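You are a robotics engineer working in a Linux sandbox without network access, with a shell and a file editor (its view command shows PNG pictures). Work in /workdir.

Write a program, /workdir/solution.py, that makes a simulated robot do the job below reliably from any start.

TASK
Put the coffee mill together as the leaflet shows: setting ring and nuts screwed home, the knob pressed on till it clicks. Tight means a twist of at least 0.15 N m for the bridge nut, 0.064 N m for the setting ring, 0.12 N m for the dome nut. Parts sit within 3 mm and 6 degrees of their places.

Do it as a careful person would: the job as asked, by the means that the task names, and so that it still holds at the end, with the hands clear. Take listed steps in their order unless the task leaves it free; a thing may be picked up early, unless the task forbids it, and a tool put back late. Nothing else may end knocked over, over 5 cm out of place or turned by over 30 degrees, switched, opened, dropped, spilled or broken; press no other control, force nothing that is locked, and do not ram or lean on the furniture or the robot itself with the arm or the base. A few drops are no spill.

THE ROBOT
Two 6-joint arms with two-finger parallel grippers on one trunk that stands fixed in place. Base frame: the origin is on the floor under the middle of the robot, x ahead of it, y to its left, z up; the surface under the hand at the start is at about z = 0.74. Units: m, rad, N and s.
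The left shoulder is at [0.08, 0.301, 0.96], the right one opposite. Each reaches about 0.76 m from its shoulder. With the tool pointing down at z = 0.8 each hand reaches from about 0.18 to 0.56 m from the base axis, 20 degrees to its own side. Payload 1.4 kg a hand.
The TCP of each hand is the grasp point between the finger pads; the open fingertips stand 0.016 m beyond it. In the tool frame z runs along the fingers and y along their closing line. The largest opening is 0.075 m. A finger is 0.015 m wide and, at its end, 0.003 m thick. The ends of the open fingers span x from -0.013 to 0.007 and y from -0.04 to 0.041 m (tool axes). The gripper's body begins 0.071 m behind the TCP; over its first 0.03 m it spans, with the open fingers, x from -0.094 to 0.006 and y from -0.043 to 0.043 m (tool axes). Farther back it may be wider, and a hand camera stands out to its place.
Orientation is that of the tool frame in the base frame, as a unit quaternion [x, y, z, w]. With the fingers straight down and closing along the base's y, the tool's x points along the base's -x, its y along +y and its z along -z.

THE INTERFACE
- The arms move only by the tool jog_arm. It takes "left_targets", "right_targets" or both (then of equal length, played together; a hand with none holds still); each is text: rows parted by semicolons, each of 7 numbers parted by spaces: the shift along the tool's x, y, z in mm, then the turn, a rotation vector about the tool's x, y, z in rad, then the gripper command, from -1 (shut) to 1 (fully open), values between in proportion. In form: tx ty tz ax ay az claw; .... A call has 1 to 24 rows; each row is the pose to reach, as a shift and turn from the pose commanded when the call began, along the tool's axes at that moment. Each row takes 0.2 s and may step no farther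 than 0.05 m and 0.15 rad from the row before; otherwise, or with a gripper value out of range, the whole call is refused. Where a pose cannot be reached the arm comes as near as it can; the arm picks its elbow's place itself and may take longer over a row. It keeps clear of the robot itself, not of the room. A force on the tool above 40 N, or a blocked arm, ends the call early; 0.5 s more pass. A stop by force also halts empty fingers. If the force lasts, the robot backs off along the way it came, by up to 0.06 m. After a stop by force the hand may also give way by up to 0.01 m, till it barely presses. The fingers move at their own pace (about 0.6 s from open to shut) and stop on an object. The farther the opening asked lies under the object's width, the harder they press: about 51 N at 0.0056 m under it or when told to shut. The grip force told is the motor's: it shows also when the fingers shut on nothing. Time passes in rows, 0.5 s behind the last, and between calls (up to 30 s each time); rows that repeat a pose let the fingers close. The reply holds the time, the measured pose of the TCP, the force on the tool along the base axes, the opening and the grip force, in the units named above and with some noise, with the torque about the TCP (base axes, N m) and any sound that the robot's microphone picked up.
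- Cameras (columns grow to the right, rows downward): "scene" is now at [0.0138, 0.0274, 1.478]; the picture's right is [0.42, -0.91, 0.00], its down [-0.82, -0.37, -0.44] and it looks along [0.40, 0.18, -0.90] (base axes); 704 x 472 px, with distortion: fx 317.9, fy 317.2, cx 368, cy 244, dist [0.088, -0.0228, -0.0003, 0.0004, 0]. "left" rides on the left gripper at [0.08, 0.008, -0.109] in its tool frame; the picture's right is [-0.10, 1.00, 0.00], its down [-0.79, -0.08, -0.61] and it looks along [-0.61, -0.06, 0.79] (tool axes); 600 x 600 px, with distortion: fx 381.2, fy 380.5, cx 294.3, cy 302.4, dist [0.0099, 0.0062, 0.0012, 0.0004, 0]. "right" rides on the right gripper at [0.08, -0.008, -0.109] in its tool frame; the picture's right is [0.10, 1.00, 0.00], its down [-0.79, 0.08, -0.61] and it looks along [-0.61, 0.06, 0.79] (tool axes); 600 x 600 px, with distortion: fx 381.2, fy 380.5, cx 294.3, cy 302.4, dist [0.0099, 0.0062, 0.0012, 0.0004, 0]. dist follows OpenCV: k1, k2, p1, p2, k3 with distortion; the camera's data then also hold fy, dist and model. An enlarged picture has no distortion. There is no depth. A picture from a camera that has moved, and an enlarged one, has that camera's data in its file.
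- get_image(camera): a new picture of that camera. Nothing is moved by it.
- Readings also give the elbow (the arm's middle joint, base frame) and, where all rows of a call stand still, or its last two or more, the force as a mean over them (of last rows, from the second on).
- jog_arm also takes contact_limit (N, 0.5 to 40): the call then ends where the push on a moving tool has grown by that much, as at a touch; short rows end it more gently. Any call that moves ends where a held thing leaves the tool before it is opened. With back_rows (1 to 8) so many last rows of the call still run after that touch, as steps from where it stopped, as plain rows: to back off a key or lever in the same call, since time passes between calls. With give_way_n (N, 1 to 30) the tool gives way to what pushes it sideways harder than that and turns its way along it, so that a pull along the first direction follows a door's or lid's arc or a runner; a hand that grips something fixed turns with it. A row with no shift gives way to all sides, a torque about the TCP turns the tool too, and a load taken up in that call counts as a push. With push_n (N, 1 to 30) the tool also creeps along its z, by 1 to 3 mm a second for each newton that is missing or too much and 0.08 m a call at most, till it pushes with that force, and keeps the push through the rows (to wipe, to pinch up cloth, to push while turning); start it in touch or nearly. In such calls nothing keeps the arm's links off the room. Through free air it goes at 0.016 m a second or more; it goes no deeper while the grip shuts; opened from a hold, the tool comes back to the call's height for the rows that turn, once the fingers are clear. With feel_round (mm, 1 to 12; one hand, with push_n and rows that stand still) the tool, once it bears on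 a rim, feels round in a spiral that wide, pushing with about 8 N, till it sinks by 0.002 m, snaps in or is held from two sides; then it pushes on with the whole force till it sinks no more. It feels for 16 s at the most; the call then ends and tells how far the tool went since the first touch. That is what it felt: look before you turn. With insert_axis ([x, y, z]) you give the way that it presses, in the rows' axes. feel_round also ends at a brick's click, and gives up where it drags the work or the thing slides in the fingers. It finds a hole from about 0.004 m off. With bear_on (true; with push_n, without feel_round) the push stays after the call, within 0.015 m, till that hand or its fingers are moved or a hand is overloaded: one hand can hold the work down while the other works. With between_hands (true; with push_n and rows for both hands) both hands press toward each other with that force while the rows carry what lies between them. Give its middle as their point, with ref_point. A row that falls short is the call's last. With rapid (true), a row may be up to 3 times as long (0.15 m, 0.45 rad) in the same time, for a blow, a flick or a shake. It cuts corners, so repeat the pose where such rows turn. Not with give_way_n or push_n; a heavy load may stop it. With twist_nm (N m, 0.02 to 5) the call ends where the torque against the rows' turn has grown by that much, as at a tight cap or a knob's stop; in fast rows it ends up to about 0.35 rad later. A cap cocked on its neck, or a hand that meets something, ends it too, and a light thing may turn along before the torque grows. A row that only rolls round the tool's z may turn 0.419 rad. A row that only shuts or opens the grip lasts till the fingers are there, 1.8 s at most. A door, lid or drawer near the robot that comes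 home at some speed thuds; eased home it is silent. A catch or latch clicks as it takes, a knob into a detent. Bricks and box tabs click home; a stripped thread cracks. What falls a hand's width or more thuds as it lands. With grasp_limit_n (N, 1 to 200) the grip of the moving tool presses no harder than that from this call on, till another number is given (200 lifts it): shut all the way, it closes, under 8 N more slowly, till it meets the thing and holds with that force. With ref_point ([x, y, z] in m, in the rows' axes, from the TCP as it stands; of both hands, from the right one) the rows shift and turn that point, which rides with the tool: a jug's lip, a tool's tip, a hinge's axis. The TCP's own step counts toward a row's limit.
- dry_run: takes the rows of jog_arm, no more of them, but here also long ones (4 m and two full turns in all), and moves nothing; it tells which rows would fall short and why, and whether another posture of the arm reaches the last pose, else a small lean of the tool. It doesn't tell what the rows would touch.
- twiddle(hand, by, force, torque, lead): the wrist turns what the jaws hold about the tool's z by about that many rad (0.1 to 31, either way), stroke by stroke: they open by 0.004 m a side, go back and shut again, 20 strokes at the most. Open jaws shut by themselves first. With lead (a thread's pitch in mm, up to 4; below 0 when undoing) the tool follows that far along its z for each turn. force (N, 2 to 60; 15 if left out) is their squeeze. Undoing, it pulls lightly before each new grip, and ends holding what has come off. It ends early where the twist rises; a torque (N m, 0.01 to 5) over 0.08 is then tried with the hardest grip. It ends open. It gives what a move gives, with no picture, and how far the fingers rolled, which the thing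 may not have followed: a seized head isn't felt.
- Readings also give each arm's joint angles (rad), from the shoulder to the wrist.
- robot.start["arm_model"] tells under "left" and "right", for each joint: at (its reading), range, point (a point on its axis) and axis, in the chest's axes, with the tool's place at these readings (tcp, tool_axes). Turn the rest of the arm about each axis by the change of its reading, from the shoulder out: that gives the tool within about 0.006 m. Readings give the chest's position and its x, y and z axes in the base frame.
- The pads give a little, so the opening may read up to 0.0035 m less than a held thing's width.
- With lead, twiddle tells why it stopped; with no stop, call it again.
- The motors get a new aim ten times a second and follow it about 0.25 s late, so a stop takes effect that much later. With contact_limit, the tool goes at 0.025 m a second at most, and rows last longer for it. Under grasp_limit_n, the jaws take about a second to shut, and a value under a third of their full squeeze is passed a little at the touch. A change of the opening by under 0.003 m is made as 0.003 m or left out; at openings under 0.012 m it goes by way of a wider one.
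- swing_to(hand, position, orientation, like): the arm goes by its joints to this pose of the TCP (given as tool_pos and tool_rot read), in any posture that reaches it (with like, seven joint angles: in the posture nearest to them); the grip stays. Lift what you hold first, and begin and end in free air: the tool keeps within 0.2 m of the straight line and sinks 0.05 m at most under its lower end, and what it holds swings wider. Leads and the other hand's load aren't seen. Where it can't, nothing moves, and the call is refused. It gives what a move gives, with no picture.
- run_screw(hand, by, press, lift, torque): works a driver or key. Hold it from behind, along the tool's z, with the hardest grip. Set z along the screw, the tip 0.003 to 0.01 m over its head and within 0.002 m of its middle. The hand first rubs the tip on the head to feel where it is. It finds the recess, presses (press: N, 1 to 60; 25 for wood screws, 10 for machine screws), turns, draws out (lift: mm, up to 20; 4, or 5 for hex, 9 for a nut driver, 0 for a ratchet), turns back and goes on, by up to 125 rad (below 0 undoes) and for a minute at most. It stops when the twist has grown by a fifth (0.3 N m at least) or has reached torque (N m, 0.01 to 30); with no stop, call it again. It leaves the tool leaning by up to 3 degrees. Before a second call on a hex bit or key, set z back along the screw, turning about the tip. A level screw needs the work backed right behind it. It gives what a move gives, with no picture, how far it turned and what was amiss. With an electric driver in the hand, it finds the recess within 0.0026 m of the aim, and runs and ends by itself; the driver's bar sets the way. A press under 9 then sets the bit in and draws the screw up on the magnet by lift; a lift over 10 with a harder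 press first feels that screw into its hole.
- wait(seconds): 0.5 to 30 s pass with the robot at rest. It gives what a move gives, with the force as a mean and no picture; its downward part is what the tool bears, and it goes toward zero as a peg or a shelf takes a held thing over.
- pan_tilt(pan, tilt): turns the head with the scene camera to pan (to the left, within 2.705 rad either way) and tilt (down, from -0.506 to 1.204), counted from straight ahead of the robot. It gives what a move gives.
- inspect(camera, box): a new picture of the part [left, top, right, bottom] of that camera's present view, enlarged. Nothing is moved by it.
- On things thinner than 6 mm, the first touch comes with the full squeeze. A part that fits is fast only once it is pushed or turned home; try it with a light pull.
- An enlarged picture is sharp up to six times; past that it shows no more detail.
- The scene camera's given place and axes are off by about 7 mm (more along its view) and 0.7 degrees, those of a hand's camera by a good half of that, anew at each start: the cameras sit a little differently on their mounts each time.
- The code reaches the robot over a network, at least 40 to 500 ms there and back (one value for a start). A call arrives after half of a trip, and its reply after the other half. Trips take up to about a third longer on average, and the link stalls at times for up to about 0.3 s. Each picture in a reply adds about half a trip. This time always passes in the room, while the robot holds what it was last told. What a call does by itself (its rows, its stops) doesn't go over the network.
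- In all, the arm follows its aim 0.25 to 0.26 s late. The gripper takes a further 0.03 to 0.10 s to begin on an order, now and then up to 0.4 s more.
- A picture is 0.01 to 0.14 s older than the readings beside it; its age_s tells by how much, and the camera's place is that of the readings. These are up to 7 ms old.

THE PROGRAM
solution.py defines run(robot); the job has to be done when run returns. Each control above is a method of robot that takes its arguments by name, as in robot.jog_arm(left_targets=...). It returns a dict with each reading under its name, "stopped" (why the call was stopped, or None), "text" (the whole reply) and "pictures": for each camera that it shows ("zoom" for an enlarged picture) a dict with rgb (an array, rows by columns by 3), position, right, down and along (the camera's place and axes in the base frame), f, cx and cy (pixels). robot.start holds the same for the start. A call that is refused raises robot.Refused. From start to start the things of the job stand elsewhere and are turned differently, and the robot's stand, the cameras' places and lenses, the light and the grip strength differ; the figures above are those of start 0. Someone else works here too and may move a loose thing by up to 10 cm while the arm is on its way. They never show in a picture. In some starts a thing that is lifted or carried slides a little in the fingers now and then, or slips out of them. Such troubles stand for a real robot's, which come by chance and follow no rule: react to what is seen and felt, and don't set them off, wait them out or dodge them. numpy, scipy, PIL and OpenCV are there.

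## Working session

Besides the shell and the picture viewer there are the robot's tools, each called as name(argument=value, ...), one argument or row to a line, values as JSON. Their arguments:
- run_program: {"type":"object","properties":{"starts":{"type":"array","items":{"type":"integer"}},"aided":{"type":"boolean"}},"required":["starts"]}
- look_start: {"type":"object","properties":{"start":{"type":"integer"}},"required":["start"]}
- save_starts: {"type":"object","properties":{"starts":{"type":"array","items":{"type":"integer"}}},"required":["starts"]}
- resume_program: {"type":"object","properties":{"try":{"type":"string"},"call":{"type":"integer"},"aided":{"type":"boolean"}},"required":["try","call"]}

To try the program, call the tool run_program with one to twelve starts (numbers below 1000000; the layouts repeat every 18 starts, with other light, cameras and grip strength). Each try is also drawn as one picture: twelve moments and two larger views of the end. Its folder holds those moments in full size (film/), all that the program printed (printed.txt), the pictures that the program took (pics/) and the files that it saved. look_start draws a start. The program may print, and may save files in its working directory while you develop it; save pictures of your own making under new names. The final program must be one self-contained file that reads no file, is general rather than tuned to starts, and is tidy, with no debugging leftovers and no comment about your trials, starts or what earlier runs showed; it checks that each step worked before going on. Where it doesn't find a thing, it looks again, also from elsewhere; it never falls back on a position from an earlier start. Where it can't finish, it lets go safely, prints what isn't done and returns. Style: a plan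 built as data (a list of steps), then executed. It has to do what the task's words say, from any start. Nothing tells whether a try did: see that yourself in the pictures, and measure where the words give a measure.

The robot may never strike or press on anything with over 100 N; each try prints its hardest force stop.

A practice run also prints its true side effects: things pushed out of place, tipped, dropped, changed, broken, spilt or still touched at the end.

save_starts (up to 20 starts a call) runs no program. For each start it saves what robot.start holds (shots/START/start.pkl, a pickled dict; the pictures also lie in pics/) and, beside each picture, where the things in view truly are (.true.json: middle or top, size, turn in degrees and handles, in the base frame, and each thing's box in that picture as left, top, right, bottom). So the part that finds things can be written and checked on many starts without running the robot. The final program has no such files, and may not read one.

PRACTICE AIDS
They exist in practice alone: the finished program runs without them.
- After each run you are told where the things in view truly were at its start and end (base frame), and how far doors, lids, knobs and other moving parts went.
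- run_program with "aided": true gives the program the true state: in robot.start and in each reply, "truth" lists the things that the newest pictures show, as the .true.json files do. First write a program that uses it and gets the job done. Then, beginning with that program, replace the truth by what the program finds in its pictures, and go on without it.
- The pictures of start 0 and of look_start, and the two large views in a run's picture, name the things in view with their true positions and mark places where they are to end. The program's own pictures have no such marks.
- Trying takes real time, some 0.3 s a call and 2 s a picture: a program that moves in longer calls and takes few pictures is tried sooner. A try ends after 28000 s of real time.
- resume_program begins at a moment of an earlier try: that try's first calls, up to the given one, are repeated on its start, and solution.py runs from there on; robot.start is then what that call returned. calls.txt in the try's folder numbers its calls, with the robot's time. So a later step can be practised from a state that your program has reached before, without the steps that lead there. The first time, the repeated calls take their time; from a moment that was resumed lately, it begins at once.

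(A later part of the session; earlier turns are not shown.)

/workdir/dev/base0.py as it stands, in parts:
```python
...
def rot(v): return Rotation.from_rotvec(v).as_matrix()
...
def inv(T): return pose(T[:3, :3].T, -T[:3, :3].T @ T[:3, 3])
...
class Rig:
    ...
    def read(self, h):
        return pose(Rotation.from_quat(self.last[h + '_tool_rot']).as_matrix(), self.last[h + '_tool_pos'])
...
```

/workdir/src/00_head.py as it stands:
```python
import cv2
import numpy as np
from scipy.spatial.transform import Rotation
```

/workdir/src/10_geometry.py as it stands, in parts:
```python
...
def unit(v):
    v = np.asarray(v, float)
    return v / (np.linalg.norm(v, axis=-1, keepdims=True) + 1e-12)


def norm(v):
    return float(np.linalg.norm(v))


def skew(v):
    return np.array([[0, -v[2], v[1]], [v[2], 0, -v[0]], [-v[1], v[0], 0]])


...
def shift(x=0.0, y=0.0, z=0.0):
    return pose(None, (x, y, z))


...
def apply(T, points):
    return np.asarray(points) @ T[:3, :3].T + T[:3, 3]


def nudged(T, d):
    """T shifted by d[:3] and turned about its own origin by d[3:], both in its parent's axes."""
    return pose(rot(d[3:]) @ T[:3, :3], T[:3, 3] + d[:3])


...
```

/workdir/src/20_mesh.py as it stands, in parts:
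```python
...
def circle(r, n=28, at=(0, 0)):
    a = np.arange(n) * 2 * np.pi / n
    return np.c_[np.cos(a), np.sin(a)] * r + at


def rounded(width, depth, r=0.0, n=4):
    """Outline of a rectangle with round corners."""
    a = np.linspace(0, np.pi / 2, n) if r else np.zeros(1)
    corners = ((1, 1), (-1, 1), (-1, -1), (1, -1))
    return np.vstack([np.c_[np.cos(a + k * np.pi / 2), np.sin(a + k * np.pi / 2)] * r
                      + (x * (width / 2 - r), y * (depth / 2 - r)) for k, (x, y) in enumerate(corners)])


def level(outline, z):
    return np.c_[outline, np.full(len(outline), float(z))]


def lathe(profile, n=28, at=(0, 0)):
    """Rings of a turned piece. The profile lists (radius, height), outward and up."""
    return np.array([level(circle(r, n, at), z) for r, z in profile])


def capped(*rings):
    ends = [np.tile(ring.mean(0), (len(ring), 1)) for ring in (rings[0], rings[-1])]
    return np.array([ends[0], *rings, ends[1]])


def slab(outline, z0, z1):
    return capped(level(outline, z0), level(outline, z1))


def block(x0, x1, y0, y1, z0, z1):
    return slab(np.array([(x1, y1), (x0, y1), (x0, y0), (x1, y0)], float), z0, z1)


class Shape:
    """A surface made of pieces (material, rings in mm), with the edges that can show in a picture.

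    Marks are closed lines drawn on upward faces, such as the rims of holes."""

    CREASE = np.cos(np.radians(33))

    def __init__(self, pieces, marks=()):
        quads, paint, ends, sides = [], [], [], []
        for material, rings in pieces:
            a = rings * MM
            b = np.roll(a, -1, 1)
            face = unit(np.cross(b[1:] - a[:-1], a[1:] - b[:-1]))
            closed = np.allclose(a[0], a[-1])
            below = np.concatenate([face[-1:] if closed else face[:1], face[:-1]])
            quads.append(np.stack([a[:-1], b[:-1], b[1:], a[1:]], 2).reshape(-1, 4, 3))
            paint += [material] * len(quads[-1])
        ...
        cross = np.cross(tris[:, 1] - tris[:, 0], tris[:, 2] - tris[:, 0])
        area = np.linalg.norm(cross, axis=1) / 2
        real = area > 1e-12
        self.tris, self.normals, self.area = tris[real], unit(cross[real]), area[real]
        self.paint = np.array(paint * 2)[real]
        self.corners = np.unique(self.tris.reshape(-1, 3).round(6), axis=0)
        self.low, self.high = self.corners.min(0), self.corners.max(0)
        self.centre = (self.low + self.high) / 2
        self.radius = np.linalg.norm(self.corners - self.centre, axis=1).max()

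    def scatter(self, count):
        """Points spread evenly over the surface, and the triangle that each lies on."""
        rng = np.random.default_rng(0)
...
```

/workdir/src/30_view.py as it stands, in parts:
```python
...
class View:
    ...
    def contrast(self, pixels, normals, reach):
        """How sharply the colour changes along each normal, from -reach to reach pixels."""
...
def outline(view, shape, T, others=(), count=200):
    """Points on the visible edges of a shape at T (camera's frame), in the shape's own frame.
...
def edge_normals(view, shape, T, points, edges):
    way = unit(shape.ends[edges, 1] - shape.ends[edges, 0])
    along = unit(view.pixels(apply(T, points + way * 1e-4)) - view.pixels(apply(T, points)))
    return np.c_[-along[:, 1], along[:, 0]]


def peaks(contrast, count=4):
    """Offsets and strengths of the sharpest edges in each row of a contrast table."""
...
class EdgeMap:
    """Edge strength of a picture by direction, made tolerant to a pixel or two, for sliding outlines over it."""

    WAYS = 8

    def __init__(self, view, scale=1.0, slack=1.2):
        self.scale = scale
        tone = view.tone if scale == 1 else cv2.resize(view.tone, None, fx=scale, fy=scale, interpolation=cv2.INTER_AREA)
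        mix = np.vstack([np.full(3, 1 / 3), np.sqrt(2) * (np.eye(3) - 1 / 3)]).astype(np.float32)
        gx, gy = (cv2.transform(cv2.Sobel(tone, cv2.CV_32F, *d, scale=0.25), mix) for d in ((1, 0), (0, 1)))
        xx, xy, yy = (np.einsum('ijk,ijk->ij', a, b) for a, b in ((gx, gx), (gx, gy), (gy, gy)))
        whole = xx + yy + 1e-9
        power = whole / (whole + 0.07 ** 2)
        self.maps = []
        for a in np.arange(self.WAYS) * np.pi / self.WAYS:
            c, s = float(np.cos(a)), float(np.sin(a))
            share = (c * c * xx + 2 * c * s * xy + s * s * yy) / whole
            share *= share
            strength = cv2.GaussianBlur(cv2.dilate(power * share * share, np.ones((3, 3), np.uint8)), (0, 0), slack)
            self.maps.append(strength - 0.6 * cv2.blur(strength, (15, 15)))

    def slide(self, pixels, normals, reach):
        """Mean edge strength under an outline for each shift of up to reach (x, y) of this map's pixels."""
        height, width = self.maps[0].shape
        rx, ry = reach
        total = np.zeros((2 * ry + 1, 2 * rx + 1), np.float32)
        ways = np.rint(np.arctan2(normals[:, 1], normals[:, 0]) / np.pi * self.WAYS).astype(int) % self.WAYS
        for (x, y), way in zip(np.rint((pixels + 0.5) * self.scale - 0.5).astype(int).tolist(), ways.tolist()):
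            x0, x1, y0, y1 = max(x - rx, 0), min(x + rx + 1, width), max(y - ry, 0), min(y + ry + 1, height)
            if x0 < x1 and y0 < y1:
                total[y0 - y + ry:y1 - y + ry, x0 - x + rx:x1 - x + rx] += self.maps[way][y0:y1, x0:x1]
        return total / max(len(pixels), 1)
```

```bash
cd /workdir && df -h . | tail -1 && python3 - <<'E'
import re
s=open('src/20_mesh.py').read()
s=s.replace('''    a = np.arange(n) * 2 * np.pi / n
    return np.c_[np.cos(a), np.sin(a)] * r + at''','''    a = (np.arange(n) + 0.5) * 2 * np.pi / n
    return np.c_[np.cos(a), np.sin(a)] * r * (1 + (np.pi / n) ** 2 / 3) + at''')
s=s.replace('''def capped(*rings):''','''def tube(bore, radius, height, bevel=0.0):
    """A ring whose outer edges are bevelled."""
    wall = [(radius - bevel, 0), (radius, bevel), (radius, height - bevel), (radius - bevel, height)]
    return lathe([(bore, 0), *(wall if bevel else wall[1:3]), (bore, height), (bore, 0)])


def capped(*rings):''')
s=s.replace('''    def __init__(self, pieces, marks=()):
''','''    def __init__(self, pieces, marks=(), turned=False):
        self.turned = turned
''')
s=s.replace('''    Marks are closed lines drawn on upward faces, such as the rims of holes."""''','''    Marks are closed lines drawn on upward faces, such as the rims of holes. A turned shape is alike all round z."""''')
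s=s.replace('''        self.radius = np.linalg.norm(self.corners - self.centre, axis=1).max()
''','''        self.radius = np.linalg.norm(self.corners - self.centre, axis=1).max()
        self.grain = float(np.clip(np.sqrt(self.area.sum()) / 60, 0.6 * MM, 2.2 * MM))
        self.skin = self.scatter(400)
''')
s+='''
    def cloud(self):
        """Points close enough together to stand for the shape as an obstacle."""
        step = 2 * self.grain
        lines = [np.linspace(a, b, int(norm(b - a) / step) + 2) for a, b in self.ends[self.crease]]
        points = np.vstack([self.scatter(int(self.area.sum() / step ** 2 * 2))[0], *lines])
        return points[np.unique(np.rint(points / step * 1.4), axis=0, return_index=True)[1]]
'''
open('src/20_mesh.py','w').write(s)
E
cat > src/40_shapes.py <<'E'
# ---------------------------------------------------------------- what the things look like (mm)

def case_shape():
    plate = rounded(123.7, 123.7, 6.0, 7)
    top = [level(circle(17.5), 56.0), level(plate, 56.0), level(plate, 69.7), level(circle(22.4), 69.9),
           level(circle(22.4), 60.0), level(circle(17.5), 60.0), level(circle(17.5), 56.0)]
    pillars = [('brass', lathe([(5.7, 69.7), (5.7, 105.8), (0, 105.8)], 20, (x, 0))) for x in (-51, 51)]
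    studs = [('steel', lathe([(2.7, 105.8), (2.7, 126.0), (1.9, 127.6), (0, 127.6)], 16, (x, 0))) for x in (-51, 51)]
    wood = [slab(rounded(126.6, 126.6, 1.0), 0.3, 7.2), block(-54.4, -45.2, -54.6, 54.6, 7.2, 56.0),
            block(45.2, 54.4, -54.6, 54.6, 7.2, 56.0), block(-45.2, 45.2, 45.4, 54.5, 7.2, 56.0), np.array(top)]
    bar = ('black', block(-45, 45, -10.5, 10.5, 51, 55.9))
    return Shape([('walnut', piece) for piece in wood] + pillars + studs + [bar], [level(circle(4.7), 56.0)])


def drawer_shape():
    outer, inner = rounded(87.6, 94.5) + (0, 13.3), rounded(78.0, 89.7) + (0, 10.9)
    box = capped(level(outer, 0.2), level(outer, 37.5), level(inner, 37.5), level(inner, 5.0))
    knob = lathe([(4.0, 0), (4.0, 10.4), (8.9, 10.4), (8.9, 19.9), (0, 19.9)], 20) @ rot((np.pi / 2, 0, 0)).T
    return Shape([('walnut', block(-49.6, 49.6, -41.2, -34.0, 0.3, 43.5)), ('brass', knob + (0, -41.2, 24.0)),
                  ('oak', box)])


def bridge_shape():
    a = np.linspace(-np.pi / 2, np.pi / 2, 9)
    b = np.linspace(0.75, np.pi - 0.75, 8)
    half = np.vstack([np.c_[np.cos(a), np.sin(a)] * 10.8 + (51, 0), np.c_[np.cos(b), np.sin(b)] * 15.85])
    holes = [circle(7.6), circle(3.8, 16, (-51, 0)), circle(3.8, 16, (51, 0))]
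    arms = [slab(np.vstack([half[:10], half[9] * (1, -1)]) * side, 0.3, 7.7) for side in (-1, 1)]
    boss = slab(np.vstack([half[9:], -half[9:]]), 0.3, 7.7)
    return Shape([('black', piece) for piece in (*arms, boss)], [level(hole, 7.7) for hole in holes])


def crank_shape():
    return Shape([('black', lathe([(0, 0.2), (11.8, 0.2), (11.8, 9.5), (0, 9.5)])),
                  ('black', block(10, 76, -5.7, 5.7, 5.2, 8.4)),
                  ('black', lathe([(0, 5.2), (8.9, 5.2), (8.9, 9.0), (0, 9.0)], 24, (82, 0))),
                  ('steel', lathe([(2.7, 9.0), (2.7, 26.6), (0, 26.6)], 16, (82, 0)))],
                 [level(rounded(6.1, 6.1), 9.5)])


def board_shape(*fixtures):
    return Shape([('pine', piece) for piece in (slab(rounded(279.3, 299.7), 0.2, 9.6), *fixtures)])


def peg(x, y, *profile):
    return lathe([*profile, (0, profile[-1][1])], 16, (x, y))


def turned(paint, profile):
    return Shape([(paint, profile)], turned=True)


SHAPES = {
    'case': case_shape(),
    'drawer': drawer_shape(),
    'ring burr': turned('steel', lathe([(15.0, 0), (21.9, 0), (21.9, 17.0), (21.0, 18.0), (18.7, 18.0), (15.0, 0)], 36)),
    'spindle': turned('steel', lathe([(0, 0), (4.0, 0), (4.0, 5.0), (13.4, 5.0), (13.4, 9.0), (6.7, 26.8), (3.9, 26.8),
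                                      (3.9, 83.0), (3.3, 84.0), (3.3, 93.8), (2.3, 93.8), (2.3, 103.0), (0, 103.0)], 20)),
    'funnel': turned('brass', lathe([(22.4, 0), (25.0, 0), (25.0, 7.5), (41.7, 36.0), (39.6, 36.0), (22.4, 7.0),
                                     (22.4, 0)], 44)),
    'bridge': bridge_shape(),
    'bush': turned('copper', lathe([(4.4, 0.2), (6.9, 0.2), (6.9, 6.2), (10.9, 6.2), (10.9, 14.0), (10.3, 14.8),
                                    (4.4, 14.8), (4.4, 0.2)])),
    'bridge nut': turned('brass', tube(3.5, 9.6, 10.9, 0.6)),
    'thrust washer': turned('red', tube(4.6, 14.0, 1.9)),
    'setting ring': turned('brass', tube(4.3, 17.5, 8.9, 0.7)),
    'lock washer': turned('steel', tube(4.6, 11.9, 1.8)),
    'crank': crank_shape(),
    'dome nut': turned('steel', lathe([(0, 0), (8.6, 0), (8.6, 12.2), (4.0, 15.8), (0, 15.8)])),
    'knob': turned('walnut', lathe([(0, 0.2), (8.4, 0.2), (9.0, 6.6), (13.5, 21.0), (13.8, 23.6), (11.5, 31.2),
                                    (5.8, 33.9), (0, 34.8)])),
    'left board': board_shape(lathe([(9, 9.6), (9, 17), (4.5, 17), (4.5, 9.6)], 16, (70, 25)),
                              block(28, 36, -86, -46, 9.6, 19), block(88, 96, -86, -46, 9.6, 19)),
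    'right board': board_shape(peg(-14, 92, (8, 9.6), (8, 19), (3.5, 19), (3.5, 22)),
                               peg(-92, 4, (8, 9.6), (8, 19), (3.5, 19), (3.5, 22)), peg(-92, 92, (3.5, 9.6), (3.5, 22)),
                               block(-18, -10, -16, 24, 9.6, 19), block(44, 52, -10, 18, 9.6, 24)),
    'leaflet': Shape([('paper', capped(*(np.array([(x, -96.5, 0), (x, 96.5, 0), (x, 0, 265)], float)
                                         for x in (-210, 210))))]),
}
E
cat > src/42_hand.py <<'E'
# ---------------------------------------------------------------- the hand and what it takes up (tool axes)

TIP = 0.016
WIDEST = 0.075
# Sections of a finger in mm: z, far edge, near edge, inner bevel, thickness at the near and far edge, bevel's start.
FINGER = np.array([(-71, -94, 7.2, 5, 25, 25, -17), (-60, -94, 7.2, 5, 25, 25, -17), (-52, -73, 7.8, 4.7, 21.4, 23.2, -17),
                   (-41, -50, 7.2, 2.6, 18.5, 19.5, -14), (-28, -36.8, 7.2, 2.2, 13, 13.7, -8.3),
                   (-11, -25.6, 6.8, 1.2, 6.3, 6.3, 0.3), (0, -19, 6.5, 0.5, 4.8, 4.5, 5.9),
                   (14.8, -6.3, 6.4, 0.7, 2.2, 2.2, 6), (16, -3.5, 4.8, 0.1, 1.3, 1.8, 3.5)], float)
# Boxes (low and high corner): palm, wrist motors, the camera's strut, the camera.
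HOUSINGS = np.array([[(-95, -50, -101), (7, 50, -71)], [(-76, -32, -200), (-12, 32, -101)],
                     [(-20, -15, -130), (80, 15, -104)], [(70, -24, -135), (103, 24, -101)]]) * MM
PLATE = Shape([('black', block(-100, 150, -450, 450, 810, 893))])
PALM = Shape([('black', block(-95, 8, -58, 58, -101, -68))])


def finger_shape(side):
    sections = [np.array([(far, 0), (start, 0), (near, bevel), (near, thick), (far, thick_far)]) * (1, side)
                for _, far, near, bevel, thick, thick_far, start in FINGER]
    return Shape([('black', capped(*(level(s[::side], z) for s, z in zip(sections, FINGER[:, 0]))))])


FINGERS = {side: finger_shape(side) for side in (-1, 1)}


def hand_solids(T, opening):
    return [(FINGERS[side], T @ shift(y=side * opening / 2)) for side in (-1, 1)] + [(PALM, T)]


def box_distance(points, low, high):
    return np.linalg.norm(np.maximum(np.maximum(low - points, points - high), 0), axis=-1)


def finger_distance(points, opening):
    """About how far points (tool axes) are from the fingers."""
    x, y, z = points.T
    far, thick = (np.interp(z, FINGER[:, 0] * MM, FINGER[:, k] * MM) for k in (1, 5))
    across = np.abs(y) - opening / 2
    outside = [np.maximum(z - TIP, -0.071 - z), np.maximum((far - x) * 0.72, x - 0.007),
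               np.maximum(-across, (across - thick) * 0.95)]
    return np.linalg.norm(np.maximum(outside, 0), axis=0) + np.minimum(np.max(outside, 0), 0)


def hand_corners(opening):
    """Points on the fingers' edges, and the corners of the housings."""
    z = np.array([16, 14.8, 8, 0, -11, -28, -44, -60])
    far, near, thick = (np.interp(z, FINGER[:, 0], FINGER[:, k]) for k in (1, 2, 5))
    fingers = [np.c_[x, side * (opening / 2 / MM + y), z] * MM for x in (far, near) for y in (0 * z, thick) for side in (-1, 1)]
    boxes = [(x, y, z) for box in HOUSINGS for x in box[:, 0] for y in box[:, 1] for z in box[:, 2]]
    return np.vstack(fingers), np.array(boxes)
E
cat > src/50_belief.py <<'E'
# ---------------------------------------------------------------- what is known, and how well

class Frame:
    """A pose, and how a change in each of the unknowns would nudge it."""

    def __init__(self, T, J):
        self.T, self.J = T, J

    def __matmul__(self, local):
        T = self.T @ local
        J = self.J.copy()
        J[:3] -= skew(T[:3, 3] - self.T[:3, 3]) @ self.J[3:]
        return Frame(T, J)

    def seen_from(self, other):
        local = inv(other.T) @ self.T
        return Frame(local, twice(other.T[:3, :3].T) @ (self.J - (other @ local).J))


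def twice(R):
    return np.kron(np.eye(2), R)


def spread(*deviations):
    return np.diag(np.square(np.hstack(deviations)))


class Belief:
    """One Kalman filter over all unknown poses and calibrations."""

    ROOM = 240

    def __init__(self):
        self.values, self.slots = {}, {}
        self.P = np.zeros((self.ROOM, self.ROOM))

    def put(self, name, value, covariance):
        """Set an unknown afresh, independent of all others."""
        if name not in self.slots:
            first = max((s.stop for s in self.slots.values()), default=0)
            self.slots[name] = slice(first, first + len(covariance))
        s = self.slots[name]
        self.values[name] = value
        self.P[s] = self.P[:, s] = 0
        self.P[s, s] = covariance

    def blur(self, name, covariance, keep=1.0):
        s = self.slots[name]
        if keep < 1:
            self.values[name] = self.values[name] * keep
            self.P[s] *= keep
            self.P[:, s] *= keep
        self.P[s, s] += covariance

    def fixed(self, T):
        return Frame(T, np.zeros((6, self.ROOM)))

    def follow(self, parent, name):
        """The frame that the unknown pose of this name makes within its parent."""
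        frame = parent @ self.values[name]
        frame.J[:, self.slots[name]] += twice(parent.T[:3, :3])
        return frame

    def replace(self, name, frame):
        """Let the unknown pose of this name be a frame derived from the others."""
        s = self.slots[name]
        rows = frame.J @ self.P
        own = rows @ frame.J.T
        self.P[s], self.P[:, s] = rows, rows.T
        self.P[s, s] = own
        self.values[name] = frame.T

    def doubt(self, frame):
        return frame.J @ self.P @ frame.J.T

    def learn(self, J, information, pull):
        """Take in a measurement of J times the unknowns: its information, and that times the surprise."""
        PJ = self.P @ J.T
        gain = PJ @ np.linalg.inv(np.eye(len(J)) + information @ J @ PJ)
        step = gain @ pull
        self.P -= gain @ information @ PJ.T
        self.P = (self.P + self.P.T) / 2
        for name, value in self.values.items():
            change = step[self.slots[name]]
            self.values[name] = nudged(value, change) if value.ndim == 2 else value + change

    def observe(self, J, surprise, deviations):
        weights = np.diag(1 / np.square(deviations))
        self.learn(J, weights, weights @ surprise)
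E
cat > src/55_match.py <<'E'
# ---------------------------------------------------------------- fitting a shape to a picture

class Trace:
    """The visible edges of a shape at T (camera's frame), and how a nudge of T would move them across themselves."""

    def __init__(self, view, shape, T, others, count=160):
        self.view, self.shape = view, shape
        self.points, self.edges, self.rim = outline(view, shape, T, others, count)
        self.move(T)

    def move(self, T):
        view, shape = self.view, self.shape
        self.T = T
        there = apply(T, self.points)
        self.pixels = view.pixels(there)
        self.normals = edge_normals(view, shape, T, self.points, self.edges)
        self.zoom = view.f / max(np.median(there[:, 2]), 0.03) if len(there) else 1.0
        push = np.c_[self.normals, -(self.normals * there[:, :2]).sum(1) / there[:, 2]] * view.f / there[:, 2:]
        twist = np.cross(there - T[:3, 3], push)
        if shape.turned:
            twist -= np.outer(twist @ T[:3, 2], T[:3, 2])
        swell = (push * (unit(shape.sides[self.edges].sum(1)) @ T[:3, :3].T)).sum(1)
        self.slopes = np.c_[push, twist, swell]


class Fit:
    """A shape drawn onto the edges of a picture, beginning at start. It is expected at mean, with that doubt.

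    A seventh unknown lets the shape swell a little, so that bevels and glare do not pass for distance."""

    def __init__(self, view, shape, start, mean, doubt, others, width):
        stiffness = np.linalg.inv(np.pad(doubt, (0, 1)) + spread([2e-5] * 3, [2e-4] * 3, 1.5e-4))
        trace = Trace(view, shape, start, others)
        self.T, self.quality, self.trace = start, 0.0, trace
        finest = max(0.8, 0.16 * MM * trace.zoom)
        widths = np.geomspace(max(width, finest), finest, 2 + int(2 * np.log2(max(width / finest, 1))))
        for k, width in enumerate(widths):
            if k and k == len(widths) - 2:
                trace = Trace(view, shape, self.T, others)
            if len(trace.points) < 12:
                return
            trace.move(self.T)
            J = trace.slopes
            offsets, strengths = peaks(view.contrast(trace.pixels, trace.normals, int(3 * width + 2)))
            home, step = np.r_[gap(self.T, mean), 0], np.zeros(7)
            for _ in range(4):
                near = strengths * np.exp(-0.5 * ((offsets - (J @ step)[:, None]) / width) ** 2)
                total = near.sum(1)
                found, trust = (near * offsets).sum(1) / (total + 1e-12), total / (total + 0.15)
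                weights = trust * min(0.25, 16 / len(J)) / width ** 2
                information, pull = J.T @ (J * weights[:, None]), J.T @ (weights * found)
                step = np.linalg.solve(information * 8 + stiffness, pull * 8 + stiffness @ home)
            self.T = nudged(self.T, step[:6])
        self.trace, self.hits = trace, near.max(1)
        self.quality = float(self.hits.mean())
        share = information[:6, 6] / (information[6, 6] + stiffness[6, 6])
        self.information = information[:6, :6] - np.outer(share, information[6, :6])
        self.pull = pull[:6] - share * pull[6] - self.information @ home[:6]
        moved = np.linalg.solve(self.information + stiffness[:6, :6], self.pull)
        self.surprise = float(moved @ stiffness[:6, :6] @ moved)

    def merit(self):
        return self.quality - 0.006 * self.surprise if self.quality else -1.0


def likely_starts(view, trace, doubt, count=3):
    """Poses within the doubt at which the traced edges lie best on those of the picture."""
    T, pixels = trace.T, trace.pixels
    there = apply(T, trace.points)
    centre = there.mean(0)
    flat = np.c_[np.eye(2), -centre[:2] / centre[2]] * view.f / centre[2]
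    slide = flat @ np.c_[np.eye(3), -skew(centre - T[:3, 3])]
    scatter = slide @ doubt @ slide.T + np.eye(2)
    gain = doubt @ slide.T @ np.linalg.inv(scatter)
    sizes, ways = np.linalg.eigh(doubt - gain @ slide @ doubt)
    root = ways * np.sqrt(np.maximum(sizes, 0))
    _, bends, modes = np.linalg.svd(trace.slopes[:, :6] @ root / np.sqrt(len(pixels)), full_matrices=False)
    scale = min(1.0, 1 / (trace.shape.grain * trace.zoom) * 1.3, 3.0 / max(bends[0], 1e-3))
    steps = [np.linspace(-2.4, 2.4, n + 1)[:-1] + 2.4 / n for n in np.clip(bends[:3] * scale, 0, 3).round().astype(int) * 2 + 1]
    reach = np.minimum(np.sqrt(np.diag(scatter)) * 3.5 + 2, 200)
    edges = EdgeMap(view, pixels.min(0) - reach - 3 * bends[0], pixels.max(0) + reach + 3 * bends[0], scale)
    reach = np.ceil(reach * scale).astype(int)
    shifts = np.stack(np.meshgrid(*(np.arange(-r, r + 1) / scale for r in reach)), -1)
    unlikely = 0.006 * np.einsum('ijk,kl,ijl->ij', shifts, np.linalg.inv(scatter), shifts)
    some = np.linspace(0, len(pixels) - 1, min(len(pixels), 70)).astype(int)
    found = []
    for amounts in itertools.product(*steps):
        bend = root @ modes[:3].T @ amounts
        score = edges.slide(view.pixels(apply(nudged(T, bend), trace.points[some])), trace.normals[some], reach)
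        score = score - unlikely - 0.006 * np.dot(amounts, amounts)
        found += [(score[at], bend + gain @ shifts[at]) for at in summits(score, count)]
    found.sort(key=lambda item: -item[0])
    kept = []
    for score, nudge in found:
        apart = (np.sqrt(np.mean((trace.slopes[:, :6] @ (nudge - other)) ** 2)) * scale > 1.6 for other in kept)
        if len(kept) < count and score > found[0][0] - 0.12 and all(apart):
            kept.append(nudge)
    return [nudged(T, nudge) for nudge in kept], 1.6 / scale


def summits(score, count):
    """Where a table has its highest local maxima."""
    score = np.ascontiguousarray(score, np.float32)
    rows, columns = np.nonzero(score >= cv2.dilate(score, np.ones((5, 5), np.uint8)))
    best = np.argsort(-score[rows, columns])[:count]
    return list(zip(rows[best], columns[best]))


def match(view, shape, T, doubt, others):
    """The best fit of a shape that is expected at T (camera's frame), or None if too little of it shows."""
    trace = Trace(view, shape, T, others)
    if len(trace.points) < 16:
        return None
    slopes = trace.slopes[:, :6]
    width = 1.5 * np.sqrt(np.mean(((slopes @ doubt) * slopes).sum(1)))
    starts = [T]
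    if width > max(2.0, 0.6 * shape.grain * trace.zoom):
        starts, width = likely_starts(view, trace, doubt)
    return max((Fit(view, shape, start, T, doubt, others, width) for start in starts), key=Fit.merit)
E
python3 - <<'E'
s=open('/workdir/src/30_view.py').read()
s=s.replace('''    def __init__(self, view, scale=1.0, slack=1.2):
        self.scale = scale
        tone = view.tone if scale == 1 else cv2.resize(view.tone, None, fx=scale, fy=scale, interpolation=cv2.INTER_AREA)
''','''    def __init__(self, view, low, high, scale):
        margin = 10 / scale
        self.corner = np.clip(low - margin, 0, view.size - 2 * margin).astype(int)
        far = np.clip(high + margin, self.corner + 2 * margin, view.size).astype(int)
        self.scale = scale
        tone = cv2.resize(view.tone[self.corner[1]:far[1], self.corner[0]:far[0]], None, fx=scale, fy=scale,
                          interpolation=cv2.INTER_AREA)
''')
s=s.replace("(0, 0), slack)","(0, 0), 1.2)").replace("np.rint((pixels + 0.5) * self.scale - 0.5)","np.rint((pixels - self.corner + 0.5) * self.scale - 0.5)")
s=s.replace('"""Edge strength of a picture by direction, made tolerant to a pixel or two, for sliding outlines over it."""','"""Edge strength in a part of a picture by direction, tolerant to a pixel or two, for sliding outlines over it."""')
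open('/workdir/src/30_view.py','w').write(s)
open('/workdir/src/00_head.py','w').write('import itertools\n\nimport cv2\nimport numpy as np\nfrom scipy.spatial.transform import Rotation\n')
E
```

```text
/dev/vda        252G  2.4G   79G   3% /
```

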